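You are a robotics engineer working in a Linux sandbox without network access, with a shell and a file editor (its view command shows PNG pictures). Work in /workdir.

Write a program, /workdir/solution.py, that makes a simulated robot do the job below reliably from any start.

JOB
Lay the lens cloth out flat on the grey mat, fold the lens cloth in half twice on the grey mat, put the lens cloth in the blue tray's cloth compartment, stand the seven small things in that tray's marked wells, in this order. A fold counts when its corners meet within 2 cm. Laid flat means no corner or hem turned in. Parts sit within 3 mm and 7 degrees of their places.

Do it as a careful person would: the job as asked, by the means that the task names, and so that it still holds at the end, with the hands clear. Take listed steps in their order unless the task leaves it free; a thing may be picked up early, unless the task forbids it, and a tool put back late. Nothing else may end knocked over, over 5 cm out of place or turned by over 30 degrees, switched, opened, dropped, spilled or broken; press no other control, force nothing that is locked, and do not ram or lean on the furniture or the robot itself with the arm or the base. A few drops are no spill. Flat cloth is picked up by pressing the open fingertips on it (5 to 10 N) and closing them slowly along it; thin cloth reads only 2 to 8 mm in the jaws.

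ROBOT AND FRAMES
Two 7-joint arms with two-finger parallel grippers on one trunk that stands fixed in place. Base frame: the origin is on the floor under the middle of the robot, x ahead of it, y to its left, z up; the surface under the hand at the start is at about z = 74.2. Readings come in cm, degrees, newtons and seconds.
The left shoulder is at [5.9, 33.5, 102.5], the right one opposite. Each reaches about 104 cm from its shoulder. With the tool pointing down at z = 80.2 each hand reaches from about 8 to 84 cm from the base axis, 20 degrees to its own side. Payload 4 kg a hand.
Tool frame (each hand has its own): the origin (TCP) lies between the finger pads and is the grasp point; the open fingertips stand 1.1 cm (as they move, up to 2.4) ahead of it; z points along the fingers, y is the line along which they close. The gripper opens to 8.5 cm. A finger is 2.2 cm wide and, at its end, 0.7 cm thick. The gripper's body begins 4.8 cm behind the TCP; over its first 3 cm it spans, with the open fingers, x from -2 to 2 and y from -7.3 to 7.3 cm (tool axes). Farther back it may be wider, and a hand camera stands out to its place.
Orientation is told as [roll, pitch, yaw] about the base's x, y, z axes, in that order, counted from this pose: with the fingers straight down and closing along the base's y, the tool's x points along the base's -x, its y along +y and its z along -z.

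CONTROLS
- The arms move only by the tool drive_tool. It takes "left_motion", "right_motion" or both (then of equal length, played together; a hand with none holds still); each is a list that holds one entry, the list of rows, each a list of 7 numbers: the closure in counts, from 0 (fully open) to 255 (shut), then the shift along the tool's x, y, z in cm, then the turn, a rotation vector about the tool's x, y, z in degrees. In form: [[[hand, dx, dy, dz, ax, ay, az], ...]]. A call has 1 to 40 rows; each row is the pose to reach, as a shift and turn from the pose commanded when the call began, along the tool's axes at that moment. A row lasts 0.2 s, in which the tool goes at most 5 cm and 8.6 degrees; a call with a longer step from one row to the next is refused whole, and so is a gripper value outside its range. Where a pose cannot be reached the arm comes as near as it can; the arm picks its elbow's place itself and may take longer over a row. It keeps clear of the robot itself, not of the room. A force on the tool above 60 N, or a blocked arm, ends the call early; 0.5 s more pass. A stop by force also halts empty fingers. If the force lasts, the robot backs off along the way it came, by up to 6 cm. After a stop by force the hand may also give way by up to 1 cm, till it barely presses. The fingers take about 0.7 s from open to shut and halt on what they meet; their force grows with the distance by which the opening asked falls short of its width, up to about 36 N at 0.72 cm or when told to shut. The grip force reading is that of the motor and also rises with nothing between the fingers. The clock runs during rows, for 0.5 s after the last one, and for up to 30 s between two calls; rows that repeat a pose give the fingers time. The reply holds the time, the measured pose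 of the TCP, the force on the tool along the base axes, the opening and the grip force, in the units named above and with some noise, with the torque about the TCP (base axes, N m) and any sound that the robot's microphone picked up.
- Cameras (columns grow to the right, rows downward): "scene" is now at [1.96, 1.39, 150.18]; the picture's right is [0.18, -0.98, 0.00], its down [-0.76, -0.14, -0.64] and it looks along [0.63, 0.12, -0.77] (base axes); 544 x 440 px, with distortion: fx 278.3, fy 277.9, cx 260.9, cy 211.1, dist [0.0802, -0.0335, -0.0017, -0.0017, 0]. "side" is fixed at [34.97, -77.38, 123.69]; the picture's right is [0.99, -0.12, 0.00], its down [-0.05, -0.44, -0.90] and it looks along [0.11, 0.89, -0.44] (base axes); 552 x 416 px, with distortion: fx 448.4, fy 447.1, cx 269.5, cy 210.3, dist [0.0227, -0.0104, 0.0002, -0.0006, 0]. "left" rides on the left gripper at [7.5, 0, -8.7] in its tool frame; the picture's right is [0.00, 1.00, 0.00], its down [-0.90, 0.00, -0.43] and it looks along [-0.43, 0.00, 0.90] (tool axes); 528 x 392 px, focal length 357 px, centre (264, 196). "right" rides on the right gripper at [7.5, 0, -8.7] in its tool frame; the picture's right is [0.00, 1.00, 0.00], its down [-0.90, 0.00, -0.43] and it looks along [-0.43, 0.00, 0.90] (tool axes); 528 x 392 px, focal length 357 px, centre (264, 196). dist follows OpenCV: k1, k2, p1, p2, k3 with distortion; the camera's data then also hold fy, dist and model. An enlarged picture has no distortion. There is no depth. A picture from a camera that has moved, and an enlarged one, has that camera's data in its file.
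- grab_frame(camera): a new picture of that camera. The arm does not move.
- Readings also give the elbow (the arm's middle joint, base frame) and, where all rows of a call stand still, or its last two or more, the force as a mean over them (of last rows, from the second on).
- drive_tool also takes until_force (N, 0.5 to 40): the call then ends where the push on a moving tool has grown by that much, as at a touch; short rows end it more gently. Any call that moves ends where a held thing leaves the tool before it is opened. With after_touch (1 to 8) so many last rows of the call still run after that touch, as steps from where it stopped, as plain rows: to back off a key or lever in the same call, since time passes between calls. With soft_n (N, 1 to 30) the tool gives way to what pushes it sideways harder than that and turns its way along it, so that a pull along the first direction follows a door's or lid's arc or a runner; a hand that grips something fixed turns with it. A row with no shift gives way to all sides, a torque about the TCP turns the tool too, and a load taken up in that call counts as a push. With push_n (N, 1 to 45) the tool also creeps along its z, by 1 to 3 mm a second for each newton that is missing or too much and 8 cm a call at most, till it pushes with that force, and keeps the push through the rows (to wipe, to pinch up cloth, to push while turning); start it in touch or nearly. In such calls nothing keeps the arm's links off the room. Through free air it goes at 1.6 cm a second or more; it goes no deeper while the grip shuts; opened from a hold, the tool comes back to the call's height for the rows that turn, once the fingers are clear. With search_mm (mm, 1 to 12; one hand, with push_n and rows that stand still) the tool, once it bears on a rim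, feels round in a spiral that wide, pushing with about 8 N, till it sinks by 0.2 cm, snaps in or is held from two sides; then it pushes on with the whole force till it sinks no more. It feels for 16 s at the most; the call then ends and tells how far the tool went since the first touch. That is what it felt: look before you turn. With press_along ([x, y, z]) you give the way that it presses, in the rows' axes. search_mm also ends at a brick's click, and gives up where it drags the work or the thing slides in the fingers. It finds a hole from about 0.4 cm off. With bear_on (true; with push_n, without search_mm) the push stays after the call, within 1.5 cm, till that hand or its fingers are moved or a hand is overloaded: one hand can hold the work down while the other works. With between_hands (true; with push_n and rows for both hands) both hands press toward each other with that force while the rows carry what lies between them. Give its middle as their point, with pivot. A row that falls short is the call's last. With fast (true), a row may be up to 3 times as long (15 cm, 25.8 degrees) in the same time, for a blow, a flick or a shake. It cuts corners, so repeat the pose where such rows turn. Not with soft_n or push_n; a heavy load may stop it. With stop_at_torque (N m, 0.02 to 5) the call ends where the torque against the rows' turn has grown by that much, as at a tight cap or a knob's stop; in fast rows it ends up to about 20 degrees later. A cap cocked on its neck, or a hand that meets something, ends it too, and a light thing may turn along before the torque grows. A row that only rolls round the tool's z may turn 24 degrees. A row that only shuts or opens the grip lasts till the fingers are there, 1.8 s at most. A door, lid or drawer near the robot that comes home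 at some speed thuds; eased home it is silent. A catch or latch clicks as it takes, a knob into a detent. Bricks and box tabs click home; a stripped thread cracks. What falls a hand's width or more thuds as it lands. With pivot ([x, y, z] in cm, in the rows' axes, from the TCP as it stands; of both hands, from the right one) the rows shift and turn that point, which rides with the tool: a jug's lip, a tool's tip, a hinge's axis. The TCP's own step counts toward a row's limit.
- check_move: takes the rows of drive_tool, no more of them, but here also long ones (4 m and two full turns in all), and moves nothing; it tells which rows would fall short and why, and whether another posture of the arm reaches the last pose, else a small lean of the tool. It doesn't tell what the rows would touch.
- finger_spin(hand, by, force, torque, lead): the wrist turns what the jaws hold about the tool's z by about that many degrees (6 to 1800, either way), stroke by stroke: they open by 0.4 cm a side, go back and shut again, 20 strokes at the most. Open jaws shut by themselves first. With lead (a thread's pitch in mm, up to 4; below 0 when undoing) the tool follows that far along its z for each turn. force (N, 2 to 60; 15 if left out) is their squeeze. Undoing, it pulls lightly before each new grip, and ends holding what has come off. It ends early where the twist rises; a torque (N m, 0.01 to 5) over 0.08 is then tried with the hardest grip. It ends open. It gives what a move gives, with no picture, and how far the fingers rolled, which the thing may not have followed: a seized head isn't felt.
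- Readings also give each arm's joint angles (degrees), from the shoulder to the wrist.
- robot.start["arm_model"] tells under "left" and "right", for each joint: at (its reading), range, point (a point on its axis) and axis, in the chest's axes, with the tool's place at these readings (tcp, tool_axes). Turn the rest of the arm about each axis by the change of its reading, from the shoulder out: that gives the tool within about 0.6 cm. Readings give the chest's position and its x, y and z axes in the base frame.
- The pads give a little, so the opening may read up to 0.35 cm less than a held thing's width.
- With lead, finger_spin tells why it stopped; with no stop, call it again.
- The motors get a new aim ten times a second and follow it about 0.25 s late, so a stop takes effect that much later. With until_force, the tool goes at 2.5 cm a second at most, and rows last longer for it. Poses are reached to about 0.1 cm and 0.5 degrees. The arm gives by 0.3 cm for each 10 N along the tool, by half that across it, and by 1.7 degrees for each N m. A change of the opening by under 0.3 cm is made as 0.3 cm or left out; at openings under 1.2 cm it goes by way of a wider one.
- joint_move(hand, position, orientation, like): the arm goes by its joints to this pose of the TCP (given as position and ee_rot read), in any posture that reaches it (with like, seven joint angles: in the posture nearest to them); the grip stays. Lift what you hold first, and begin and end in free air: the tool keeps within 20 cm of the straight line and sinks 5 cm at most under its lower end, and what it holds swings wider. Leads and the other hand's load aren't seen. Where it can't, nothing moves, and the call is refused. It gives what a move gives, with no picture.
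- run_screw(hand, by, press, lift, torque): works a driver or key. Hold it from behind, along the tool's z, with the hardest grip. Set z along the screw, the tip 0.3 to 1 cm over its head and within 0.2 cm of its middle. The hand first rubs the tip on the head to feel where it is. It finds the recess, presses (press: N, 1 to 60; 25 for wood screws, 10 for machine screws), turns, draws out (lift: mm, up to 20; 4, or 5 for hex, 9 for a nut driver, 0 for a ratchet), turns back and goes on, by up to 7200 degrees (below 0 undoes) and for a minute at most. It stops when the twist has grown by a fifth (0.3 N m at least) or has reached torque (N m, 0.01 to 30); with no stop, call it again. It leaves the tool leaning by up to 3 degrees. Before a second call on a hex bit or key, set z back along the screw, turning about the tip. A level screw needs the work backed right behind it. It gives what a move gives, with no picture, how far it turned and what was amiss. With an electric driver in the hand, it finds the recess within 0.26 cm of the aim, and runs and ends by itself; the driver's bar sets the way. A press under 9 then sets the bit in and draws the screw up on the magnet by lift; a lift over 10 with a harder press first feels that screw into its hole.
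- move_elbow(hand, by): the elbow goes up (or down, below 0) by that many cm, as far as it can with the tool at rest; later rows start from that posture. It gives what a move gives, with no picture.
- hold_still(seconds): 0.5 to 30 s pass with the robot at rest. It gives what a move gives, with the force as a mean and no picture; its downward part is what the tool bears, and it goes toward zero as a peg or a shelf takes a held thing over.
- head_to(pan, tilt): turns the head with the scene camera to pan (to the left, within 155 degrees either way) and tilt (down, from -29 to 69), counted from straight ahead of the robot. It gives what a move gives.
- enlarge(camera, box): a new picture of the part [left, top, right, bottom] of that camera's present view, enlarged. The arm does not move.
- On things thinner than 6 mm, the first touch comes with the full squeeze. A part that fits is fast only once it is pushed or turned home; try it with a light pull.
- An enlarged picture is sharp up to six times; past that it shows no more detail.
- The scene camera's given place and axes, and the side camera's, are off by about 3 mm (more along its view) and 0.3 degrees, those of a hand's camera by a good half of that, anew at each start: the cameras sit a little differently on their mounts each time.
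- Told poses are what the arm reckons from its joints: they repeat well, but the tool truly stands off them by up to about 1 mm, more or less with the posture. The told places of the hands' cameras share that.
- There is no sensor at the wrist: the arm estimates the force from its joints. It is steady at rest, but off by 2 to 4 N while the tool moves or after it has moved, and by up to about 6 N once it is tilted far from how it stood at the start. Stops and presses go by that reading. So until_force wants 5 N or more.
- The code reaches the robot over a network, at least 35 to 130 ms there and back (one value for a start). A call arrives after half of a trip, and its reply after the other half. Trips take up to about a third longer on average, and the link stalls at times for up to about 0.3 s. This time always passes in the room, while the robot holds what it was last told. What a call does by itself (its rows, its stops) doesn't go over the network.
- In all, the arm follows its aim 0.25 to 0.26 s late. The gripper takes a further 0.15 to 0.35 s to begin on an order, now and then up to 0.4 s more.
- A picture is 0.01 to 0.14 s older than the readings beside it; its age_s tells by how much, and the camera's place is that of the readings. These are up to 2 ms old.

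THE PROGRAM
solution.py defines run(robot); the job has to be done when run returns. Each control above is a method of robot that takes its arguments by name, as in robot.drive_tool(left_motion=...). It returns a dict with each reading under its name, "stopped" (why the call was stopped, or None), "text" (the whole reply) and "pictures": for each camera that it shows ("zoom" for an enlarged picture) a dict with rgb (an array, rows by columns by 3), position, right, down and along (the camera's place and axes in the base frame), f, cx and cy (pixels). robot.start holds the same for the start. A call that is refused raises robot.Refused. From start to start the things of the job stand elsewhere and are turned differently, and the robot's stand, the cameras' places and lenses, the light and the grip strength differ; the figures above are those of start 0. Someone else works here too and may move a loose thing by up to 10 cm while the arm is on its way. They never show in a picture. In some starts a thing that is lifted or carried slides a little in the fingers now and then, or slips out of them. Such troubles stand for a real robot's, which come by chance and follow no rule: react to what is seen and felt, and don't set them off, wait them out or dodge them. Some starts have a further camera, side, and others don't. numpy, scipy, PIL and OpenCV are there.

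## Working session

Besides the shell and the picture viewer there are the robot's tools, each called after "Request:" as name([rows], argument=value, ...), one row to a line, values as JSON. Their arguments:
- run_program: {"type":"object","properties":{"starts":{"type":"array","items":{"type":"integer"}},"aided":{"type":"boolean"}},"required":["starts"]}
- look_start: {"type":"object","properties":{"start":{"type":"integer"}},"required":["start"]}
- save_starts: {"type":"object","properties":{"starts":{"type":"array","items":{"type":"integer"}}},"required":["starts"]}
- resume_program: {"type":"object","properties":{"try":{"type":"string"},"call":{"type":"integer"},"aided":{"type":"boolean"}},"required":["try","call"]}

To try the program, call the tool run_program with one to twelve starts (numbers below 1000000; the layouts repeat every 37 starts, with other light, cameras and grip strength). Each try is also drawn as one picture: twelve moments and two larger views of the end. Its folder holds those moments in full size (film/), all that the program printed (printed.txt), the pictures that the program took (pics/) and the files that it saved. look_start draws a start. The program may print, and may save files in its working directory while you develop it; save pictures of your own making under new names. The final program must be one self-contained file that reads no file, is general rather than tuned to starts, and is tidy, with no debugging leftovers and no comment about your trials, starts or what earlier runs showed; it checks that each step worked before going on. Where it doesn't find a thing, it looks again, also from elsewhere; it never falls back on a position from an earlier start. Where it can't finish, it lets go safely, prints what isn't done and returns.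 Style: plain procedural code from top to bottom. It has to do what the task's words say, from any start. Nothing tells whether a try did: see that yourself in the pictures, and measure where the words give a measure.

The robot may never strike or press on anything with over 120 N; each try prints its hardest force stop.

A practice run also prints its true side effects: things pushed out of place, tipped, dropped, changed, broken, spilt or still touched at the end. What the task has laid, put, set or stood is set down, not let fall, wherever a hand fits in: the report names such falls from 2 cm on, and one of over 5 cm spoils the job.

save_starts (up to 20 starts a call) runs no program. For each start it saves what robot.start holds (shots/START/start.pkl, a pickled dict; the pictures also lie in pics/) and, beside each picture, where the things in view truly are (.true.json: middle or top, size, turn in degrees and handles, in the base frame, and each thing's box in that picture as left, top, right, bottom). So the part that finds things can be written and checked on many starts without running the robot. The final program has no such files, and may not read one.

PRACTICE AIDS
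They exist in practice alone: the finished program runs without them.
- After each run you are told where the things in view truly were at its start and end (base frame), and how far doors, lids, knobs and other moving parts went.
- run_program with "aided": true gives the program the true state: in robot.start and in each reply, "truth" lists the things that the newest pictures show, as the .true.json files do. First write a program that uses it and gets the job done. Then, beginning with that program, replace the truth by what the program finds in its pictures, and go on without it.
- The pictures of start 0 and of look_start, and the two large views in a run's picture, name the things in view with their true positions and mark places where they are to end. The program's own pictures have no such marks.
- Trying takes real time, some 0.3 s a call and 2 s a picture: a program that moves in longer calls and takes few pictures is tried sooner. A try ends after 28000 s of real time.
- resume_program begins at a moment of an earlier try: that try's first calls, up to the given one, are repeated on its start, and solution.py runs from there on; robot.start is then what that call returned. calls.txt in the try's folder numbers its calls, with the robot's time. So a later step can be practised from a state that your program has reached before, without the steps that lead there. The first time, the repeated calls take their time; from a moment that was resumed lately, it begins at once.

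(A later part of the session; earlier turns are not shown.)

```bash
cd /workdir; cat dev/things.py; echo ------; cat dev/dbg.py dev/dfold.py dev/dcloth.py dev/dthings.py dev/e46.py dev/s6.py; cat dev/ms.py dev/vs.py
```

```text
# ---------------------------------------------------------------- the small things: handling them

def plan_grip(hand, p, yaws, pitches, span, thing=None):
    """The yaw and the pitch (a lean along the pads) for the TCP at p that are in reach and keep clearest."""
    balls, plans, opening = obstacles(thing), [], span + (1.6 if thing else 1.0)
    for yaw, pitch in itertools.product((wrist_yaw(hand, p, y) for y in yaws), pitches):
        lean, turn = pitch * toward(yaw), abs(swing(hand, p, yaw))
        cost = abs(pitch) + 30 * abs(overreach(hand, p, lean)) + max(turn - 60, 0) / 10 + 5 * max(turn - WRIST_SWING, 0)
        cost += 60 * max(1.2 - gripper_gap(p, tool_axes(yaw, lean), opening, balls), 0)
        plans.append(dict(p=p, yaw=yaw, pitch=pitch, lean=lean, span=span, opening=opening, cost=cost))
    return min(plans, key=lambda plan: plan["cost"])


def span_of(thing, way):
    """The thing's width along a level way."""
    if thing["kind"] != BOX and thing["stands"]:
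        return THINGS[thing["kind"]]["across"]
    return np.ptp(all_corners(thing["kind"]) @ (thing["R"].T @ vec(way, 0)))


def plan_take(hand, thing):
    """How to take a thing from above; the hand at the tray takes a box by its faces."""
    R, pitches = thing["R"], (0, 5, -5, 10, -10, 16, -16)
    if not thing["stands"]:
        p = vec(thing["xy"] - R[:2, 2], ground(thing["xy"]) + 2.75)
        turns = [heading(R[:, 2])]
    else:
        p = thing["foot"] + THINGS[thing["kind"]]["grip"] * UP
        turns = heading(R[:, 0]) + vec((0, 90)[:1 + (hand == "left")] if thing["kind"] == BOX else range(0, 180, 15))
    plans = [plan_grip(hand, p, (yaw, yaw + 180), pitches, span_of(thing, toward(yaw + 90)), thing) for yaw in turns]
    return min(plans, key=lambda plan: plan["cost"] + plan["opening"])


def rise(hand, z):
    go(hand, dict(p=vec(pos(hand)[:2], max(pos(hand)[2], z)), step=2.5))


def look_closely(hand, rough):
    """Looks at a thing from three sides with the hand's camera; gives its exact pose, or None if it is not there."""
    kind, views, middle = rough["kind"], [], plan_take(hand, rough)["yaw"]
    rise(hand, 89)
    for turn in (90, -90, 0):
        yaw = easy_yaw(hand, rough["xy"], middle + turn)
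        p = vec(rough["xy"] - (4.3 if rough["stands"] else 0) * toward(yaw), 89)
        go(hand, dict(p=p, yaw=easy_yaw(hand, p, yaw), lean=(0, 0), opening=FULL_OPENING), rest=2)
        views.append(shaded(photo(hand)))
    standing, lying = (refined(best_place(kind, views, rough["xy"], stances(kind, up), 4.2, 0.35), views) for up in (True, False))
    thing = lying if lying["fit"] > 1.1 * standing["fit"] else standing
    if thing["stands"]:
        sides = [best_place(kind, [pic], thing["xy"], [thing["R"]], 0.4, 0.05)["xy"] for pic in views[:2]]
        thing = {**thing, **resting(kind, np.mean(sides, axis=0), thing["R"])}
    still_there = match(thing, views[-1], np.zeros((1, 3)), 0.25)[0] > 0.4 * thing["score"]
    return thing if thing["score"] > 0.17 and still_there else None


def take(hand, thing, plan):
    """Lowers the open fingers round a thing and shuts them; tells whether they hold it."""
    go(hand, dict(p=vec(plan["p"][:2], pos(hand)[2]), yaw=plan["yaw"], lean=plan["lean"], opening=plan["opening"]), rest=1)
    blocked = go(hand, dict(p=plan["p"], lean=plan["lean"], step=0.5), until_force=8)
    if not blocked or pos(hand)[2] < plan["p"][2] + 0.5:
        go(hand, dict(opening=0), rest=3)
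        if 0.6 * plan["span"] < width(hand) < plan["span"] + 0.4:
            S["loose"] = [t for t in S["loose"] if norm(t["xy"] - thing["xy"]) > 2]
            return True
    release(hand, plan)
    return False


def release(hand, plan):
    """Opens the fingers a little and draws them up and away."""
    go(hand, dict(opening=max(plan["opening"], width(hand) + 1.0)), rest=3)
    go(hand, dict(p=pos(hand) + 4 * UP, step=1), dict(p=vec(pos(hand)[:2], max(pos(hand)[2] + 4, 89))))


def carry(hand, goal, height):
    """Takes the held thing to above the goal, low over all that is in its way; tells whether it is still held."""
    balls, (yaw, lean), shares = obstacles(), attitude(hand), np.linspace(0, 1, 15)
    path = pos(hand)[:2] + shares[:, None] * (goal["p"] - pos(hand))[:2]
    near = np.linalg.norm(path[:, None] - balls[:, :2], axis=-1) < balls[:, 3] + 4.5
    tops = np.maximum((near * (balls[:, 2] + balls[:, 3])).max(1), np.where(is_open_bench(path, 4), MAT_TOP, BLOCK_TOP))
    rises = ndimage.maximum_filter1d(tops, 3) + height + 2.2
    rise(hand, rises[0])
    go(hand, *[dict(p=vec(xy, z), yaw=yaw + t * (goal["yaw"] - yaw), lean=lean + t * (goal["lean"] - lean))
               for xy, z, t in zip(path, rises, shares)], step=3.5, rest=1)
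    return bool(holding([hand]))


def lower(hand, p, lean, free):
    """Goes down to p, feeling for a touch from free cm above it on; tells how far above p it came to rest."""
    go(hand, dict(p=vec(p[:2], min(p[2] + free, pos(hand)[2])), lean=lean, step=2), rest=1)
    go(hand, dict(p=p - 0.5 * UP, lean=lean, step=0.3), until_force=6)
    return pos(hand)[2] - p[2]


def free_spot():
    """A clear place on the mat that both hands reach with ease."""
    def cost(xy):
        crowd = max(14 - np.linalg.norm(obstacles()[:, :2] - xy, axis=1).min(), 0)
        return sum(abs(norm(xy - SHOULDER[h][:2]) - 50) for h in S["hands"]) + 10 * crowd

    return min((on_bench(x, y) for x in range(-9, 13, 3) for y in range(-9, 13, 3)), key=cost)


def set_down(hand, thing, plan, yaws):
    """Sets the held thing down on the mat as it was taken, at one of the yaws; gives its new pose, or None."""
    spot, height = free_spot(), plan["p"][2] - ground(thing["xy"])
    goal = plan_grip(hand, vec(spot, MAT_TOP + height), yaws, [plan["pitch"]], plan["span"])
    if not carry(hand, goal, height):
        return None
    lower(hand, goal["p"], goal["lean"], 2.0)
    held = holding([hand])
    release(hand, goal)
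    spin = turned(goal["yaw"] - plan["yaw"])
    moved = dict(resting(thing["kind"], spot + spin[:2, :2] @ (thing["xy"] - plan["p"][:2]), spin @ thing["R"]), score=1)
    S["loose"].append(moved)
    return moved if held else None


def look_at_wells():
    """Fits the tray's pose to two opposite views from the right hand, whose errors cancel; tells whether it fits."""
    for again in (False, True):
        if again and not find_tray():
            break
        rise("right", 91)
        views = []
        for side in (1, -1):
            p = vec(in_tray(*BLOCK_MIDDLE), 92)
            yaw = wrist_yaw("right", p, S["tray"][2] + 90 * side)
            go("right", dict(p=p, yaw=yaw, lean=(0, 0), opening=FULL_OPENING), rest=2)
            views.append(shaded(photo("right")))
        if fit_tray(views, 1.0):
            return True
    return False


def put_in_well(hand, thing, plan, well):
    """Carries the held thing to its well and lowers it to the floor of it; tells whether it is in."""
    kind, height = thing["kind"], THINGS[thing["kind"]]["grip"]
    yaws = S["tray"][2] + vec((90, -90) if kind == BOX else range(0, 360, 15))
    goal = plan_grip(hand, vec(in_tray(*well), WELL_FLOOR + height), yaws, [plan["pitch"]], plan["span"])
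    if not carry(hand, goal, height):
        return False
    short = lower(hand, goal["p"], goal["lean"], BLOCK_TOP - WELL_FLOOR + 2)
    if holding([hand]) and 1.7 < short < 4.5:
        play({hand: [(pos(hand), axes(hand), 0)] * 10}, push_n=8, search_mm=4)
        short = lower(hand, vec(pos(hand)[:2], goal["p"][2]), goal["lean"], 4)
    if not holding([hand]) or short > 1.7:
        return False
    release(hand, goal)
    S["stowed"].append(dict(kind=kind, xy=goal["p"][:2], foot=goal["p"] - height * UP, R=turned(S["tray"][2] + 90)))
    return True


def hand_for(thing):
    """The hand at the tray if it reaches the thing well, else the other one."""
    near = norm(thing["xy"] - SHOULDER["right"][:2]) < 68 and from_bench(thing["xy"])[1] < MAT_HALF
    return "right" if near or "left" not in S["hands"] else "left"


def stow(kinds, well):
    """Stands a loose thing of the first kind in the well; kinds are all that are still loose."""
    thing, misses = None, 0
    for _ in range(9):
        if thing is None:
            seen = survey(kinds, misses > 1)
            if not seen:
                continue
            thing = seen[misses // 2 % len(seen)]
        hand = hand_for(thing)
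        if OTHER[hand] in S["hands"]:
            park(OTHER[hand])
        if hand == "right" and thing["stands"] and not look_at_wells():
            return False
        thing = look_closely(hand, thing)
        plan = thing and plan_take(hand, thing)
        if not thing or not take(hand, thing, plan):
            thing, misses = None, misses + 1
        elif not thing["stands"]:
            thing = stand_up(hand, thing, plan)
        elif hand == "right" and put_in_well(hand, thing, plan, well):
            return True
        else:
            thing = set_down(hand, thing, plan, range(0, 360, 30)) if holding([hand]) else None
    return False


def stow_things():
    """Stands all the small things in their wells; gives the names of those that are not in."""
    jobs = [(kind, well) for kind, thing in THINGS.items() for well in thing["wells"]]
    missing = []
    for k, (kind, well) in enumerate(jobs):
        if not stow([kind for kind, _ in jobs[k:]] + missing, well):
            missing.append(kind)
    return missing


def stand_up(hand, thing, plan):
    """Lays a held, lying thing across the mat, takes it again with a leaning hand and swings it upright."""
    thing = set_down(hand, thing, plan, [bearing(hand, free_spot()) + quarter for quarter in (90, -90)])
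    if thing is None:
        return None
    way, height = thing["R"][:2, 2], THINGS[thing["kind"]]["grip"] - 2.2
    p = corner_pose(thing["foot"][:2] + (height - 0.5) * way, -45 * way, 0) + 0.1 * UP
    plan = plan_grip(hand, p, [heading(way)], [-45], span_of(thing, left_of(way)), thing)
    if not take(hand, thing, plan):
        return None
    ahead, over = (p - thing["foot"])[:2] @ way, p[2] - thing["foot"][2]
    go(hand, dict(p=p + 8 * UP, step=2))
    p = vec(thing["xy"] - over * way, MAT_TOP + ahead)
    go(hand, dict(p=p + 3 * UP, lean=45 * way), turn=5)
    lower(hand, p, 45 * way, 1.5)
    go(hand, dict(opening=plan["opening"] + 0.5), rest=3)
    go(hand, dict(p=pos(hand) - 6 * axes(hand)[:, 2], step=1), dict(p=pos(hand) - 6 * axes(hand)[:, 2] + 8 * UP))
    tip = Rot.from_rotvec(-90 * vec(left_of(way), 0), degrees=True).as_matrix()
    return dict(resting(thing["kind"], thing["xy"], tip @ thing["R"]), score=1)
------


import pickle, time, builtins
LOG=open("log.txt","w")
def print(*a):
    builtins.print(*[np.round(x,2) if isinstance(x,(np.ndarray,float)) else x for x in a], file=LOG, flush=True)
def dump(name, obj):
    pickle.dump(obj, open(name + ".pkl", "wb"))
def truth(name):
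    return [t for t in S.get("truth",{}).values() if t["name"] == name]
def st(tag, h="left"):
    n=S["now"]; y,l=attitude(h)
    print(tag, h[0], n["t"], n[h+"_position"], round(y), l.round(), "F", n[h+"_ft_force"], "w", n[h+"_grip_width"], n[h+"_grasp_force"], (n["stopped"] or "")[:90])
class Spy:
    def __init__(s, r): s.r=r; s.start=r.start; s.Refused=r.Refused; s.n=0; S["t0"]=time.time()
    def __getattr__(s, name):
        def call(**k):
            s.n+=1
            r=getattr(s.r,name)(**k)
            ts=r.get("truth") or []
            if ts and name in ("grab_frame","enlarge"):
                old={k:t for k,t in S.get("truth",{}).items() if t["name"] not in {u["name"] for u in ts}}
                S["truth"]={**old,**{(t["name"],i):t for i,t in enumerate(ts)}}
            extra=[x[:200] for x in r["text"].split("\n") if x and not x.startswith(("t:","left","right","chest","head","stopped"))]
            extra=[x for x in extra if not x.startswith("stops so far")]
            if name not in ("grab_frame","enlarge") and (extra or r.get("stopped")) and "as much as was asked" not in (r.get("stopped") or ""): print("    #%d"%s.n, name, (r.get("stopped") or "")[:110], *extra)
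            return r
        return call
_begin=begin
def begin(robot): _begin(Spy(robot))
def mark(*a): print("#%d t=%.0f rt=%.0f"%(S["robot"].n,S["now"]["t"],time.time()-S["t0"]),*a)
def corners():
    return np.array(truth("lens cloth")[0]["own_corners"])[:,:2]
def wait(s):
    return note(S["robot"].hold_still(seconds=s))
class Late(Exception): pass
CAP=1100
def late():
    if time.time()-S["t0"]>CAP: raise Late()
def wrapf(name, after):
    f=globals()[name]
    def g(*a,**k):
        r=f(*a,**k); after(r,*a,**k); return r
    globals()[name]=g
def tc():
    photo("scene"); return np.array(truth("lens cloth")[0]["own_corners"])
def tcs(tag,c=None):
    c=tc() if c is None else c; l=from_bench(c); o=S["order"]; l0=l[o[0]]
    mark(tag,l0.round(1),np.c_[l-l0,c[:,2]][o].round(1).tolist(),"P",norm(l[o[0]]-l[o[1]]),norm(l[o[2]]-l[o[3]]),"XY",round(max(norm(a-b) for a in l for b in l),2),"top",truth("lens cloth")[0]["top_z"])
def flat_order():
    """B right, T right, B left, T left"""
    l=from_bench(tc()); m=l.mean(0)
    S["order"]=[int(np.flatnonzero(((l[:,0]>m[0])==a)&((l[:,1]>m[1])==b))[0]) for b in (False,True) for a in (True,False)]
def keepim(tag,pic):
    S["ns"]=S.get("ns",0)+1; im=pic["rgb"][...,::-1].copy(); T=truth("lens cloth")
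    if T and "order" in S:
        for k,q in enumerate(project(pic,np.array(T[0]["own_corners"])[S["order"]])): cv2.circle(im,tuple(q.round().astype(int).tolist()),3,((0,255,0),(0,255,255),(255,255,0),(255,0,0))[k],1)
    cv2.putText(im,"%d %s"%(S["ns"],tag),(3,18),0,0.6,(0,255,255),2); cv2.imwrite("s%02d.png"%S["ns"],im)
_zoom=zoom
def zoom(camera,pic,points):
    S["z"]=_zoom(camera,pic,points); return S["z"]
_dl=darkest_line
def darkest_line(d):
    r=_dl(d); S["strength"]=r[1]; return r
def _hems(r,hand,hem,inward):
    print("   hems",from_bench(r[0]).round(2).tolist(),r[1],"strength",S["strength"]); keepim("hem %s"%r[1].round(2),S["z"])
    dump("H%02d"%S["ns"],({k:v for k,v in S["z"].items() if k!="tone"},S["white"][hand],hem,inward))
wrapf("see_hems",_hems)
wrapf("press_and_shut",lambda r,h,p:print("   shut",h,"w",width(h),"pitch",p["pitch"],"lean",attitude(h)[1].round(),"err",(pos(h)-p["p"]).round(1)) or tcs("  shut"))
_ps=press_and_shut
def press_and_shut(h,p):
    if h=="left": q=photo("left"); keepim("left view",q); dump("G%02d"%S["ns"],({k:v for k,v in q.items() if k!="tone"},S["white"][h],pos("right"),truth("lens cloth"),S["order"]))
    _ps(h,p)
wrapf("scoop",lambda r,h,*a:print("   scoop w",width(h)))
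_ld=lay_doubled
def lay_doubled(ends,*a):
    tcs("  hung"); print("      w",[width(h) for h in HANDS],round(norm(pos("left")-pos("right")),1)); _ld(ends,*a)
def folds(cloth):
    flat_order(); tcs("FLAT"); keepim("flat",cloth["pic"])
    fold_once(cloth); folds2()
def folds2():
    cloth=see_cloth(); tcs("FOLD1 %s %s"%(has_size(cloth,15,30),frame_size(cloth).round(1))); keepim("fold1",cloth["pic"]); dump("F1",({k:v for k,v in cloth["pic"].items() if k!="tone"},S["white"]["scene"],S["mat"],S["yaw"],truth("lens cloth"),S["order"]))
    fold_again(cloth); cloth=see_cloth(); tcs("FOLD2 %s %s"%(has_size(cloth,15,15),frame_size(cloth).round(1))); keepim("fold2",cloth["pic"]); dump("F2",({k:v for k,v in cloth["pic"].items() if k!="tone"},S["white"]["scene"],S["mat"],S["yaw"],truth("lens cloth"),S["order"]))
    if max(frame_size(cloth))>20: return
    carry_to_tray(cloth); cloth=see_cloth(); tcs("TRAY %s"%frame_size(cloth).round(1)); keepim("tray",cloth["pic"])
def _seen(c):
    if c is None: mark("no cloth"); return
    t=truth("lens cloth"); S["k"]=S.get("k",0)+1; S["last"]=c
    mark("see",S["k"],"share",c["share"],"size",frame_size(c),"gaps",vec(list(corner_gaps(c).values())),*((t[0]["lies_open"],np.round(from_bench(corners()),1).tolist()) if t else ()))
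    S["vc"]=on_bench(0,3 if from_bench(c["middle"])[1]>-20 else -25); g=level_grid(S["vc"],33,MAT_TOP,0.2); S["im"]=sample(c["pic"],c["pic"]["rgb"],g)
    if t:
        for q in corners(): cv2.circle(S["im"],px(q),3,(0,255,0),1)
    cv2.putText(S["im"],"%d #%d %.2f"%(S["k"],S["robot"].n,c["share"]),(3,14),0,0.5,(255,255,0),1); save()
    dump("c%02d"%S["k"],({k:v for k,v in c["pic"].items() if k!="tone"},S["white"]["scene"],S["mat"],S["yaw"],t)); late()
def px(q): return tuple(int(v) for v in ((S["vc"]+33-q)/0.2)[::-1])
def save(): cv2.imwrite("v%02d.png"%S["k"],S["im"][...,::-1])
wrapf("see_cloth",_seen)
def _pinched(r,plans,*a,**k):
    for h,p in plans.items():
        d=toward(p["yaw"]+90)*2.7; cv2.line(S["im"],px(p["xy"]-d),px(p["xy"]+d),(0,255,255) if h=="left" else (255,255,0),2 if h in r else 1)
        print("   pinch",h,from_bench(p["xy"]),round(p["yaw"]),p["lean"],"cost",round(p.get("cost",0)),"w",width(h),"err",norm(pos(h)[:2]-p["xy"]))
    save()
wrapf("pinch",_pinched)
wrapf("lay_with_two",lambda r,p,*a:print("   two:",*a))
wrapf("drag",lambda r,c,s:print("   drag",from_bench(np.array(c)).round(1).tolist(),np.round(s,1).tolist()))
_lay=lay
def lay(hands,*a):
    print("   lay",[width(h) for h in hands],norm(pos("left")-pos("right"))); _lay(hands,*a)

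def spread():
    c=np.array(truth("lens cloth")[0]["own_corners"]); return vec([norm(c[i]-c[j]) for i,j in ((0,1),(1,2),(2,3),(3,0),(0,2),(1,3))])
def hung0():
    p=zoom("scene",S["scene"],[vec(pos(h)[:2]+d,z) for h in HANDS for z in (73,93) for d in (vec(0,8),vec(0,-8))])
    cv2.imwrite("h%02d.png"%S["k"],p["rgb"][...,::-1]); print("   hung",[width(h) for h in HANDS],truth("lens cloth")[0]["own_corners"])
def tof(kind,xy):
    ts=truth(kind)
    return min(ts,key=lambda t:norm(vec(t["centre"][:2])-xy)) if ts else None
def tell(th):
    if th is None: return "None"
    t=tof(th["kind"],th["xy"]); s="%s %s %s sc %.2f fit %.2f"%(th["kind"][:9],"up" if th["stands"] else "LYING",from_bench(th["xy"]).round(1),th["score"],th.get("fit",0))
    if t: s+=" err %s tilt %s"%((th["xy"]-t["centre"][:2]).round(2),t["tilt"])+(" dyaw %.1f"%wrap(heading(th["R"][:,0])-t["yaw"],180) if th["kind"]==BOX else "")
    if t and "joint" in th: s+=" joint %s"%(th["joint"]-t["centre"][:2]).round(2)
    return s
_shaded=shaded
def shaded(pic):
    p=_shaded(pic); S["views"]=S.get("views",[])[-3:]+[p]; return p
def keep(tag,n,extra=None):
    S["nk"]=S.get("nk",0)+1; vs=S["views"][-n:]
    dump("%s%02d"%(tag,S["nk"]),([{k:v for k,v in p.items() if k not in("tone","shade")} for p in vs],[np.median((p["rgb"]/np.maximum(p["tone"],1e-6))[::9,::9].reshape(-1,3),0) for p in vs],S["mat"],S["yaw"],S.get("tray"),list(S["truth"].values()) if "truth" in S else [],extra))
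    return "%s%02d"%(tag,S["nk"])
_lc=look_closely
def look_closely(hand,rough):
    r=_lc(hand,rough); mark("look",hand,tell(r),keep("K",3,(rough,r))); late(); return r
wrapf("survey",lambda r,k,*a:mark("survey",len(S["loose"]),"of",len(k),[tell(t) for t in r[:2]],keep("V",2,k)))
wrapf("take",lambda r,h,t,p:print("   take",r,"w",width(h),"swing",round(swing(h,p["p"],p["yaw"])),"pitch",p["pitch"],"cost",round(p["cost"])))
def _ft(r,views,half):
    t=truth("lens care tray"); print("   tray",r,(S["tray"]-vec(t[0]["centre"][:2],t[0]["yaw"]+90)) if t else S["tray"],best_place(BLOCK,views,in_tray(*BLOCK_MIDDLE),[turned(S["tray"][2])],0.25,0.25)["score"].round(2),keep("T",len(views)))
wrapf("fit_tray",_ft)
wrapf("lower",lambda r,h,p,l,f:print("   lower dz",pos(h)[2]-p[2],"F",S["now"][h+"_ft_force"],"w",width(h)))
wrapf("put_in_well",lambda r,h,t,*a:mark("PUT",t["kind"],r))
wrapf("set_down",lambda r,h,*a:mark("set",h,r is not None))
wrapf("stand_up",lambda r,h,*a:mark("stand_up",h,r is not None))
def run(robot):
    begin(robot); note(S["robot"].hold_still(seconds=0.5)); pic=photo("scene"); m=truth("grey mat")[0]
    S.update(mat=vec(m["top"][:2]),yaw=m["yaw"]+90.0,hands=list(HANDS),opening={h:width(h) for h in HANDS})
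    S["tray"]=vec(on_bench(-1.5,-32),S["yaw"])
    g=level_grid(S["mat"],18,MAT_TOP,0.5); t=sample(pic,pic["rgb"].astype(np.float32),g).reshape(-1,3); t=t[t[:,0]<1.1*t[:,1]]
    for c in CAMERAS+("side",): S["white"][c]=np.median(t,0)*WHITE_OVER_MAT
    folds(see_cloth())
CAP=1000
def run(robot):
    begin(robot); find_bench(); m=truth("grey mat")[0]; mark("bench",S["mat"]-m["top"][:2],S["yaw"],S["hands"],S["mount"])
    try:
        find_tray()
        mark("missing",stow_things())
    except Late: mark("late")
    park()
import sys,glob,cv2,numpy as np
w=int(sys.argv[2]); ims=[]
for r in sys.argv[1].split(','):
    d=sorted(glob.glob('/workdir/runs/%s*'%r))[-1]
    for f in eval('sorted(glob.glob(d+"/s[0-9]*.png"))['+(sys.argv[3] if len(sys.argv)>3 else ':')+']'):
        im=cv2.resize(cv2.imread(f),(w,int(w*.81)),interpolation=cv2.INTER_AREA); cv2.putText(im,r,(3,im.shape[0]-5),0,0.5,(255,255,0),1); ims.append(im)
    print(r,*[l.rstrip()[:200] for l in open(d+'/log.txt') if 'pairs' not in l],sep='\n  ')
n=1600//w; ims+=[np.zeros_like(ims[0])]*(-len(ims)%n if len(ims)>n else 0)
cv2.imwrite('/tmp/a.png',np.vstack([np.hstack(ims[i:i+n]) for i in range(0,len(ims),n)]))
import sys,glob,numpy as np,cv2
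run=sys.argv[1]; w=int(sys.argv[2]) if len(sys.argv)>2 else 170; sl=sys.argv[3] if len(sys.argv)>3 else ':9'; pat=sys.argv[4] if len(sys.argv)>4 else 'v*.png'
rows=[]
for d in sorted(sum([glob.glob(f'/workdir/runs/{r}*' if '_' not in r else f'/workdir/runs/{r}') for r in run.split(',')],[])):
    fs=eval('sorted(glob.glob(d+"/"+pat))['+sl+']')
    ims=[cv2.resize(cv2.imread(f),(w,w),interpolation=cv2.INTER_AREA) for f in fs]
    if ims: cv2.putText(ims[0],d.split('start')[1],(3,w-5),0,0.6,(255,255,0),2); rows.append(ims)
n=max(map(len,rows))
if len(rows)==1 and n>5:
    r=rows[0]; n=1600//w; rows=[r[i:i+n] for i in range(0,len(r),n)]
cv2.imwrite('/tmp/a.png',np.vstack([np.hstack(r+[np.zeros((w,w,3),np.uint8)]*(n-len(r))) for r in rows]))
```

```bash
cd /workdir; python3 dev/ms.py 061,063,066,067 260; cat dev/fold_060.py | sed -n 1,140p
```

```text
061
  14.81
  #8 t=308 rt=14 start rel [[0.0, 0.0, 74.3], [-0.1, 0.1, 74.4], [-29.4, 0.1, 74.3], [-29.7, -0.0, 74.3]] P 0.14 0.32 XY 29.7 top 75.3
    touch tips z 74.36
  #13 t=317 rt=40 raked rel [[0.0, 0.0, 74.3], [-0.3, 0.3, 74.4], [-29.4, 0.1, 74.3], [-29.4, 0.0, 74.3]] P 0.42 0.1 XY 29.41 top 75.4
     hem [0.15 0.1  0.2  0.2 ]
  hem r 334.1 [42.42, -3.84, 76.85] -5 [15. -2.] F [-0.1, -3.2, 9.0] w 0.29 33.3
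  #20 t=334 rt=75 hem shut rel [[0.0, 0.0, 74.3], [0.2, 0.2, 74.3], [-22.5, -0.3, 74.3], [-22.2, -0.3, 74.3]] P 0.28 0.3 XY 22.74 top 77.0
  crease l 339.1 [55.42, -4.53, 76.86] -185 [-22.  -4.] F [1.6, 4.8, 8.0] w 0.21 33.0
  #24 t=339 rt=114 crease shut rel [[0.0, 0.0, 74.3], [0.2, 0.2, 74.4], [-22.7, 0.1, 74.3], [-22.6, 0.4, 74.4]] P 0.28 0.32 XY 22.86 top 77.3
  up r 343.2 [42.39, -3.86, 92.03] -5 [14. -1.] F [-1.1, 0.5, -0.8] w 0.29 32.7
  up l 343.2 [55.25, -4.71, 92.02] -185 [-14.   1.] F [-0.9, 0.5, -0.1] w 0.21 33.3
  #29 t=343 rt=147 hung rel [[0.0, 0.0, 77.8], [0.1, 0.2, 77.9], [-0.1, -0.0, 78.0], [-0.9, 0.3, 78.2]] P 0.22 0.89 XY 1.02 top 92.2
  #38 t=363 rt=248 end rel [[0.0, 0.0, 74.3], [0.5, 0.0, 74.3], [-0.1, 0.2, 74.4], [-0.2, 0.6, 74.4]] P 0.5 0.41 XY 0.92 top 75.8
063
  #8 t=365 rt=7 start rel [[0.0, 0.0, 74.3], [-0.5, 0.0, 74.3], [-0.6, 0.2, 74.4], [-0.7, 0.6, 74.4]] P 0.5 0.41 XY 0.92 top 75.8
  0
  scoop r 376.9 [46.57, -6.84, 76.8] -180 [0. 4.] F [0.6, -2.6, 7.7] w 0.72 30.0
  #13 t=377 rt=41 scooped rel [[0.0, 0.0, 74.3], [-0.6, 0.0, 74.3], [-0.6, 0.1, 74.4], [-0.8, 0.7, 74.4]] P 0.6 0.63 XY 1.06 top 77.5
  #15 t=378 rt=50 up rel [[0.0, 0.0, 74.3], [0.0, -0.3, 74.4], [0.0, -0.2, 74.5], [0.1, 0.3, 74.6]] P 0.3 0.51 XY 0.61 top 79.9
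  #19 t=381 rt=66 s=-15 rel [[0.0, 0.0, 74.3], [0.1, -0.2, 74.3], [0.0, -0.2, 74.4], [0.0, 0.3, 74.5]] P 0.22 0.5 XY 0.51 top 83.2
  #21 t=383 rt=78 s=-7 rel [[0.0, 0.0, 74.3], [0.2, -0.3, 74.4], [0.2, -0.3, 74.5], [0.2, 0.4, 74.7]] P 0.36 0.7 XY 0.7 top 83.3
  #23 t=384 rt=91 s=0 rel [[0.0, 0.0, 74.5], [0.2, -0.3, 74.5], [0.1, -0.3, 74.6], [0.0, 0.6, 74.7]] P 0.36 0.91 XY 0.92 top 81.2
  #25 t=386 rt=101 s=5 rel [[0.0, 0.0, 74.5], [0.2, -0.2, 74.5], [0.2, -0.3, 74.6], [0.1, 0.6, 74.7]] P 0.28 0.91 XY 0.91 top 79.1
  #29 t=388 rt=115 open rel [[0.0, 0.0, 74.5], [0.2, -0.2, 74.5], [0.2, -0.3, 74.6], [0.1, 0.6, 74.7]] P 0.28 0.91 XY 0.91 top 78.1
  #32 t=393 rt=125 end rel [[0.0, 0.0, 74.5], [0.2, -0.2, 74.5], [0.2, -0.3, 74.6], [0.1, 0.6, 74.7]] P 0.28 0.91 XY 0.91 top 77.3
066
  #7 t=232 rt=7 FLAT [ 15.  -15.1] [[0.0, 0.0, 74.3], [-29.7, -0.8, 74.3], [-0.5, 29.0, 76.1], [-29.6, 29.1, 74.3]] P 29.71 29.1 XY 41.72 top 76.1
  #15 t=250 rt=65   hung [ -0.3 -15. ] [[0.0, 0.0, 77.7], [-0.2, -0.9, 77.8], [3.3, 28.4, 78.4], [2.0, 28.5, 77.9]] P 0.92 1.3 XY 29.51 top 92.1
        w [0.25, 0.21] 27.3
  #23 t=265 rt=119 FOLD1 True [14.9 30.2] [-13.3 -13.4] [[0.0, 0.0, 74.3], [0.2, -0.9, 74.3], [0.3, 29.5, 74.3], [-0.1, 28.8, 74.3]] P 0.92 0.81 XY 30.4 top 76.7
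     hems [[-13.34, -2.53], [-13.43, 4.72]] [0.36 0.27] strength 17.553362
     hems [[-13.33, -2.53], [-13.43, 4.72]] [0.57 0.54] strength 39.86152
     hems [[-13.33, -2.53], [-13.43, 4.72]] [0.72 0.69] strength 31.828403
     shut right w 0.87 pitch 15 lean [15.  0.] err [0.1 0.  0.6]
     shut left w 0.44 pitch 18 lean [-18.  -1.] err [-0.1 -0.2  0.4]
  #53 t=313 rt=275   hung [-7.3  1.3] [[0.0, 0.0, 74.9], [-2.9, -2.1, 76.5], [-3.1, 3.0, 74.3], [-5.3, -0.3, 78.1]] P 3.58 3.97 XY 5.31 top 91.7
        w [0.25, 0.84] 12.5
  #61 t=332 rt=332 FOLD2 False [16.2 18.3] [-3.4  8.9] [[0.0, 0.0, 76.1], [-6.1, 0.1, 74.3], [-2.2, 2.9, 74.3], [-9.0, -1.1, 74.3]] P 6.1 7.89 XY 9.07 top 78.0
     scoop w 0.68
  #73 t=362 rt=437 TRAY [17.8 16.5] [ -8.3 -23. ] [[0.0, 0.0, 74.5], [-3.0, -0.6, 74.5], [-2.5, 1.6, 77.8], [-6.2, -3.8, 74.5]] P 3.06 6.55 XY 7.27 top 77.8
067
  #7 t=267 rt=8 FOLD1 True [14.9 30.2] [-13.3 -13.4] [[0.0, 0.0, 74.3], [0.2, -0.9, 74.3], [0.3, 29.5, 74.3], [-0.1, 28.8, 74.3]] P 0.92 0.81 XY 30.4 top 76.7
     hems [[-13.33, -2.53], [-13.45, 4.72]] [0.36 0.3 ] strength 24.413473
     hems [[-13.31, -2.53], [-13.44, 4.72]] [0.9  0.96] strength 51.649925
     hems [[-13.27, -2.53], [-13.38, 4.72]] [1.29 1.32] strength 55.35505
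     shut right w 0.32 pitch 22 lean [22. -0.] err [ 0.  -0.1  0.7]
  #30 t=301 rt=100   shut [-14.9 -10.1] [[0.0, 0.0, 74.3], [0.0, -0.5, 74.3], [-0.5, 22.5, 74.3], [0.2, 21.8, 74.4]] P 0.5 0.99 XY 23.01 top 77.0
     shut left w 0.36 pitch 18 lean [-18.  -1.] err [-0.  -0.4  0.5]
  #37 t=315 rt=167   shut [-13.4 -10.5] [[0.0, 0.0, 74.3], [0.8, -0.3, 74.4], [-0.5, 23.2, 74.3], [1.4, 23.1, 74.4]] P 0.85 1.9 XY 23.54 top 78.5
  #40 t=318 rt=193   hung [-13.1   0.3] [[0.0, 0.0, 77.5], [0.8, -0.4, 77.4], [-0.3, -0.0, 77.6], [1.4, 1.6, 78.4]] P 0.89 2.33 XY 2.33 top 91.9
        w [0.32, 0.32] 12.8
  #48 t=339 rt=270 FOLD2 True [15.9 14.8] [-12.2   7.5] [[0.0, 0.0, 74.3], [0.7, 0.1, 74.3], [-0.9, 0.2, 74.3], [0.7, 0.0, 74.5]] P 0.71 1.61 XY 1.61 top 76.9
     scoop w 1.01
  #60 t=364 rt=379 TRAY [16.2 14.9] [-14.8 -26.2] [[0.0, 0.0, 74.5], [0.5, 0.6, 74.5], [-1.0, -1.4, 74.5], [1.6, -0.7, 74.9]] P 0.78 2.69 XY 2.69 top 77.7


# ---------------------------------------------------------------- the cloth: folding it

def lay_doubled(ends, way, leans, tilt):
    """Lays the cloth that hangs doubled from both hands down along way, the fold last, and lets it go."""
    def stop(h, back, z, share):
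        p = vec(ends[h] - back * way, z)
        return dict(p=p, step=2.2, lean=leans[h] - share * tilt * way, yaw=easy_yaw(h, p, attitude(h)[0]))

    move({h: [stop(h, 21, 92, 0)] for h in HANDS}, rest=3)
    move({h: [stop(h, *point) for point in ((19, 89.5, 0.2), (13, 85.5, 0.5), (7, 81.5, 0.8), (3, 78.7, 1), (0, 77.4, 1))]
          for h in HANDS})
    move({h: [dict(opening=2.5)] for h in HANDS}, rest=3)
    move({h: [dict(p=pos(h) - 5 * axes(h)[:, 2], step=1.5), dict(p=pos(h) - 5 * axes(h)[:, 2] + 8 * UP)] for h in HANDS})


def fold_once(cloth):
    """Lifts the cloth by the middles of its side hems and lays it down doubled, with its hems toward the robot."""
    frame = frame_round(cloth)
    across = unit(side_middle(frame, (0, 1)) - side_middle(frame, (0, -1)))
    spots = {h: side_middle(frame, (0, SIDE[h])) - 1.6 * SIDE[h] * across for h in HANDS}
    plans = {h: plan_pinch(h, spots[h], heading(across) + 90, spots[OTHER[h]]) for h in HANDS}
    if len(pinch(plans, 6.6)) < 2:
        let_go(HANDS)
        return False
    move({h: [dict(p=vec(spots[h], 93), lean=(0, 0), step=2)] for h in HANDS})
    move({h: [dict(p=pos(h) + vec(2.5 * SIDE[h] * across, 0), step=0.4)] for h in HANDS}, until_force=5)
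    half, crease = norm(pos("left") - pos("right")) / 2 - 0.2, np.clip(55 - norm(S["mat"]), -1, 12)
    lay_doubled({h: on_bench(crease, SIDE[h] * half) for h in HANDS}, toward(S["yaw"]), {h: vec(0, 0) for h in HANDS}, 25)
    return True


def outline_beyond(cloth, spot, out):
    """The outline's outermost point on the line through spot along out."""
    near = cloth["outline"][abs((cloth["outline"] - spot) @ left_of(out)) < 1.2]
    return spot + ((near - spot) @ out).max() * out


def stroke(hand, xy, shift, depth=0.1):
    """Sets the shut fingertips down at xy and draws them along by shift."""
    plan = plan_press(hand, xy, xy - unit(shift), shift)
    hover({hand: plan}, 0)
    go(hand, dict(p=pos(hand) - 4 * UP, step=0.5), until_force=5)
    go(hand, dict(p=pos(hand) - depth * UP), dict(p=pos(hand) + vec(shift, -depth), step=0.6), rest=1)
    go(hand, dict(p=pos(hand) + 9 * UP))


def is_doubled(cloth):
    deep, wide = sorted(frame_size(cloth))
    return 14 < deep < 16.6 and 28.5 < wide < 31.5 and cloth["share"] > 0.45


def is_quartered(cloth):
    return 13.5 < min(frame_size(cloth)) and max(frame_size(cloth)) < 17.3 and cloth["share"] > 0.22


def scoop(hand, edge, inward, turn):
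    """Pins the folded cloth with one finger while the other sweeps its last fold up against it: all layers are held."""
    opening = 6.8
    xy = edge + (opening / 2 - 0.7) * inward
    yaw = min((wrist_yaw(hand, xy, heading(inward) + quarter) for quarter in (90, -90)),
              key=lambda y: max(abs(swing(hand, xy, y)), abs(swing(hand, in_tray(*COMPARTMENT), y + turn))))
    hover({hand: dict(xy=xy, yaw=yaw, lean=4 * inward)}, opening)
    go(hand, dict(p=vec(xy, MAT_TOP + 0.4 + tip_ahead(opening)), step=1))
    gaps = vec([opening] * 3, np.linspace(opening, 1.5, 11), [1.5] * 3)
    play({hand: [(pos(hand) + vec((opening - g) / 2 * inward, 0), axes(hand), g * (k < 14)) for k, g in enumerate(gaps)]},
         push_n=8)


def carry_to_tray(cloth, side):
    """Takes the folded cloth by its last fold, lifts it over the tray's wall and lays it in the compartment."""
    hand, frame = "right", frame_round(cloth)
    out = unit(side_middle(frame, side) - side_middle(frame, -side))
    way = toward(S["tray"][2] - 90)
    turn = wrap(heading(way) - heading(out))
    scoop(hand, outline_beyond(cloth, side_middle(frame, side), out), -out, turn)
    goal, yaw, start = in_tray(*COMPARTMENT), attitude(hand)[0], pos(hand)[:2]
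    go(hand, dict(p=vec(start + out, 82), lean=-15 * out, step=1.5), rest=1)
    if not holding([hand]):
        return False
    go(hand, dict(p=vec(start - 3 * out, 91), lean=(0, 0), step=1.5), rest=1)
    path = ((-17, 91, 0), (-8, 90, 10), (-5, 87, 15), (0, 83, 25), (5, 78.8, 30))
    go(hand, *[dict(p=vec(goal + s * way, z), yaw=yaw + turn, lean=-lean * way, step=1.5) for s, z, lean in path], turn=5)
    go(hand, dict(opening=2.5), rest=3)
    go(hand, dict(p=pos(hand) - 4 * axes(hand)[:, 2], step=1.5), dict(p=pos(hand) + 10 * UP))
    return True
```

View /tmp/a.png

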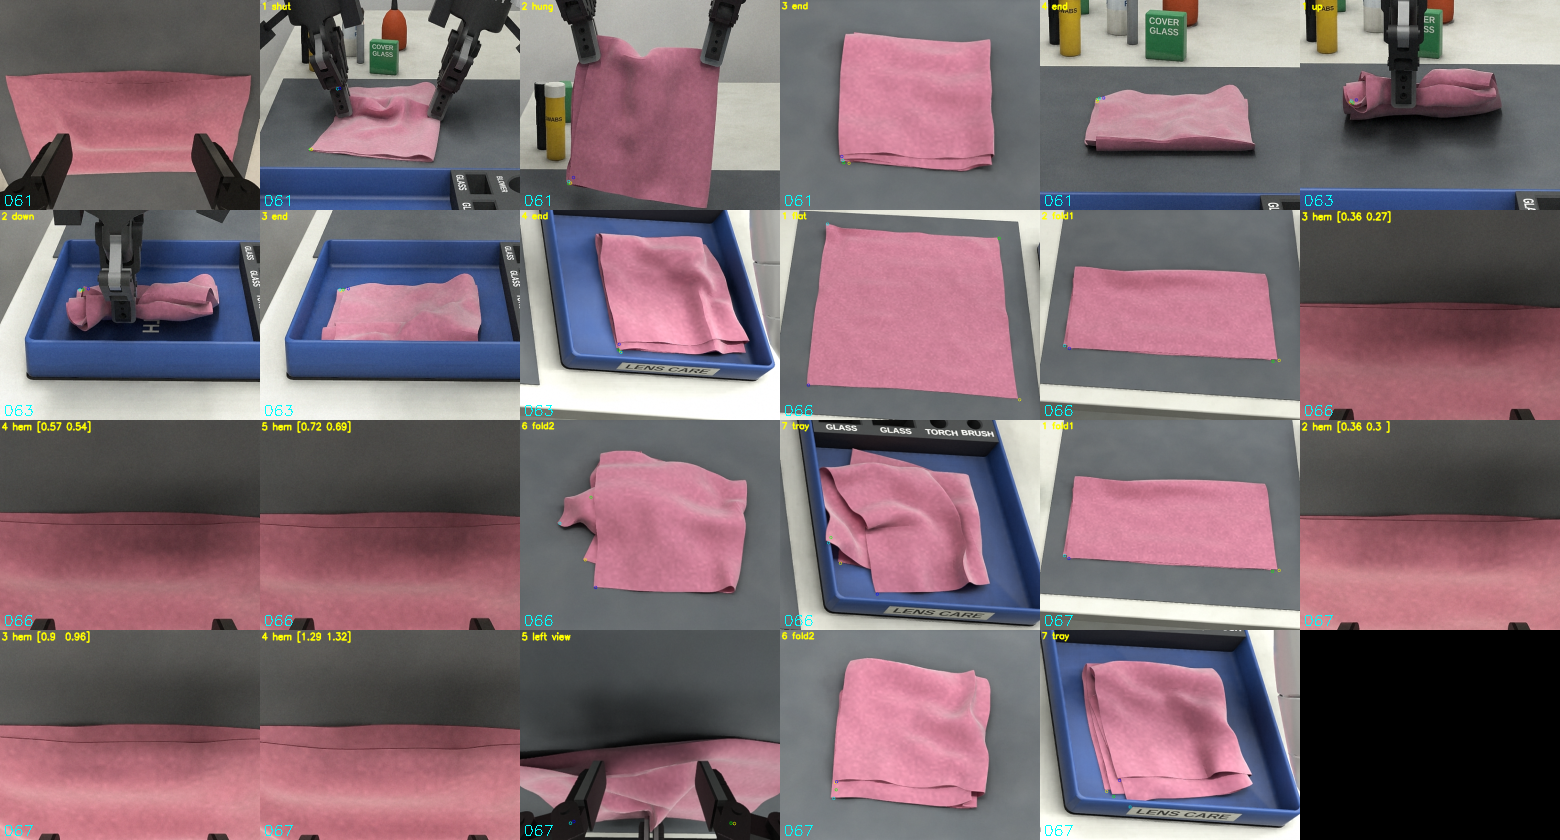

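```bash
cd /workdir; ls runs | tail -40 | tr '\n' ' '; for r in 042 044 045 046; do echo == $r; cat runs/${r}_start40/log.txt | cut -c1-220 | head -30; done; grep -l "stroke(" dev/e*.py
```

```text
042_start6 042_start60 042_start68 042_start71 043_start13 043_start21 043_start43 043_start5 043_start58 043_start6 044_start40 045_start40 046_start40 047_start40 048_start40 049_start40 050_start40 051_start40 052_start40 053_start40 054_start40 055_start40 056_start40 057_start40 058_start40 059_start40 060_start40 061_start40 062_start40 063_start40 064_start40 065_start0 065_start11 065_start13 065_start16 065_start18 065_start6 065_start7 066_start40 067_start40 == 042
== 044
#8 t=232 rt=8 flat [[15.0, -15.1, 74.3], [-14.7, -15.9, 74.3], [14.5, 13.9, 76.1], [-14.6, 14.0, 74.3]] pairs 29.71 29.1 XY 41.72 top 76.1
#22 t=266 rt=94 fold1 [[-11.2, -13.1, 74.3], [-10.0, -15.2, 74.3], [-8.6, 16.4, 74.3], [-10.9, 14.5, 74.3]] pairs 2.42 2.98 XY 31.63 top 76.4
#29 t=279 rt=125 stroke [-1.2  2.1] [[-11.2, -13.1, 74.3], [-11.4, -12.9, 74.3], [-8.6, 16.4, 74.3], [-10.8, 14.5, 74.3]] pairs 0.28 2.91 XY 29.61 top 76.3
#36 t=290 rt=156 stroke [2.2 1.9] [[-11.0, -12.9, 74.3], [-10.9, -12.0, 74.4], [-8.5, 16.4, 74.3], [-8.1, 17.1, 74.3]] pairs 0.91 0.81 XY 30.14 top 75.9
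#43 t=303 rt=180 stroke [-0.1 -0.9] [[-11.0, -12.9, 74.3], [-10.9, -12.8, 74.4], [-8.5, 16.4, 74.3], [-8.6, 16.7, 74.3]] pairs 0.14 0.32 XY 29.7 top 75.3
#48 t=306 rt=189 squared [[-11.0, -12.9, 74.3], [-10.9, -12.8, 74.4], [-8.5, 16.4, 74.3], [-8.6, 16.7, 74.3]] pairs 0.14 0.32 XY 29.7 top 75.3
== 045
scoop r 128.8 [50.47, -7.96, 76.55] -64 [3. 2.] F [-7.2, -1.5, 7.2] w 0.0 25.9 
#9 t=129 rt=28 scoop [[-2.6, -1.3, 74.9], [-14.5, 3.5, 74.7], [3.9, 8.0, 74.4], [11.8, 10.0, 75.5]] pairs 12.83 8.15 XY 27.09 top 77.8
#11 t=132 rt=33 top [[-2.6, -1.3, 74.9], [-14.5, 3.5, 74.7], [3.9, 8.0, 74.4], [11.8, 10.0, 75.5]] pairs 12.83 8.15 XY 27.09 top 77.8
top r 132.2 [54.08, -6.32, 84.28] -64 [0. 0.] F [-1.9, -0.8, 0.0] w 0.0 26.1 
#13 t=136 rt=38 down [[-2.6, -1.3, 74.9], [-14.5, 3.5, 74.7], [3.9, 8.0, 74.4], [11.8, 10.0, 75.5]] pairs 12.83 8.15 XY 27.09 top 77.8
down r 135.9 [62.66, -2.09, 78.23] -63 [-9. -3.] F [-8.3, -4.7, 4.2] w 0.0 26.1 
#15 t=139 rt=42 open [[-2.6, -1.3, 74.9], [-14.5, 3.5, 74.7], [3.9, 8.0, 74.4], [11.8, 10.0, 75.5]] pairs 12.83 8.15 XY 27.09 top 77.8
#17 t=140 rt=44 sweep1 [[-2.6, -1.3, 74.9], [-14.5, 3.5, 74.7], [3.9, 8.0, 74.4], [11.8, 10.0, 75.5]] pairs 12.83 8.15 XY 27.09 top 77.8
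#19 t=141 rt=46 sweep2 [[-2.6, -1.3, 74.9], [-14.5, 3.5, 74.7], [3.9, 8.0, 74.4], [11.8, 10.0, 75.5]] pairs 12.83 8.15 XY 27.09 top 77.8
    #20 drive_tool stopped in row 3 (right hand): the arm was blocked (hand on the other arm); the commanded pose is now the meas
    #21 drive_tool stopped in row 6 (right hand): the arm was blocked; the commanded pose is now the measured one
#26 t=154 rt=64 end [[-2.6, -1.3, 74.9], [-14.5, 3.5, 74.7], [3.9, 8.0, 74.4], [11.8, 10.0, 75.5]] pairs 12.83 8.15 XY 27.09 top 77.8
== 046
scoop r 323.4 [47.56, -13.8, 76.66] -185 [0. 4.] F [-2.2, -5.4, 7.2] w 0.68 7.3 
#9 t=323 rt=49 scoop [[-8.8, -10.2, 76.7], [-9.1, -10.3, 76.9], [-8.5, 16.4, 74.3], [-8.6, 16.7, 74.3]] pairs 0.32 0.32 XY 27.0 top 77.6
#11 t=327 rt=65 top [[-8.8, 0.4, 84.0], [-9.2, 0.4, 84.2], [-8.5, 16.4, 74.3], [-8.6, 16.8, 74.3]] pairs 0.4 0.41 XY 16.41 top 84.9
top r 326.9 [48.07, -3.93, 84.27] -185 [-0.  0.] F [-1.5, -0.6, -0.6] w 0.29 33.0 
#13 t=330 rt=81 down [[-7.9, 9.7, 78.3], [-8.4, 9.8, 78.5], [-8.5, 16.4, 74.3], [-8.6, 16.8, 74.3]] pairs 0.51 0.41 XY 7.13 top 78.5
down r 329.9 [49.04, 5.22, 77.82] -185 [ -2. -25.] F [-1.6, 1.0, -0.6] w 0.29 32.6 
#15 t=332 rt=88 open [[-9.0, 9.9, 75.0], [-8.9, 11.8, 77.3], [-8.5, 16.4, 74.3], [-8.6, 16.8, 74.3]] pairs 1.9 0.41 XY 6.91 top 77.3
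#17 t=333 rt=94 sweep1 [[-8.9, 9.9, 75.5], [-8.1, 15.9, 74.9], [-8.5, 16.4, 74.3], [-8.6, 16.8, 74.3]] pairs 6.05 0.41 XY 6.91 top 77.1
#19 t=335 rt=99 sweep2 [[-8.9, 10.0, 75.5], [-8.1, 15.9, 74.8], [-8.5, 16.4, 74.3], [-8.6, 16.8, 74.3]] pairs 5.95 0.41 XY 6.81 top 77.1
#22 t=341 rt=105 end [[-8.9, 10.0, 75.5], [-8.1, 15.9, 74.8], [-8.5, 16.4, 74.3], [-8.6, 16.8, 74.3]] pairs 5.95 0.41 XY 6.81 top 77.1
dev/e31.pycat: runs/042_start40/log.txt: No such file or directory
```

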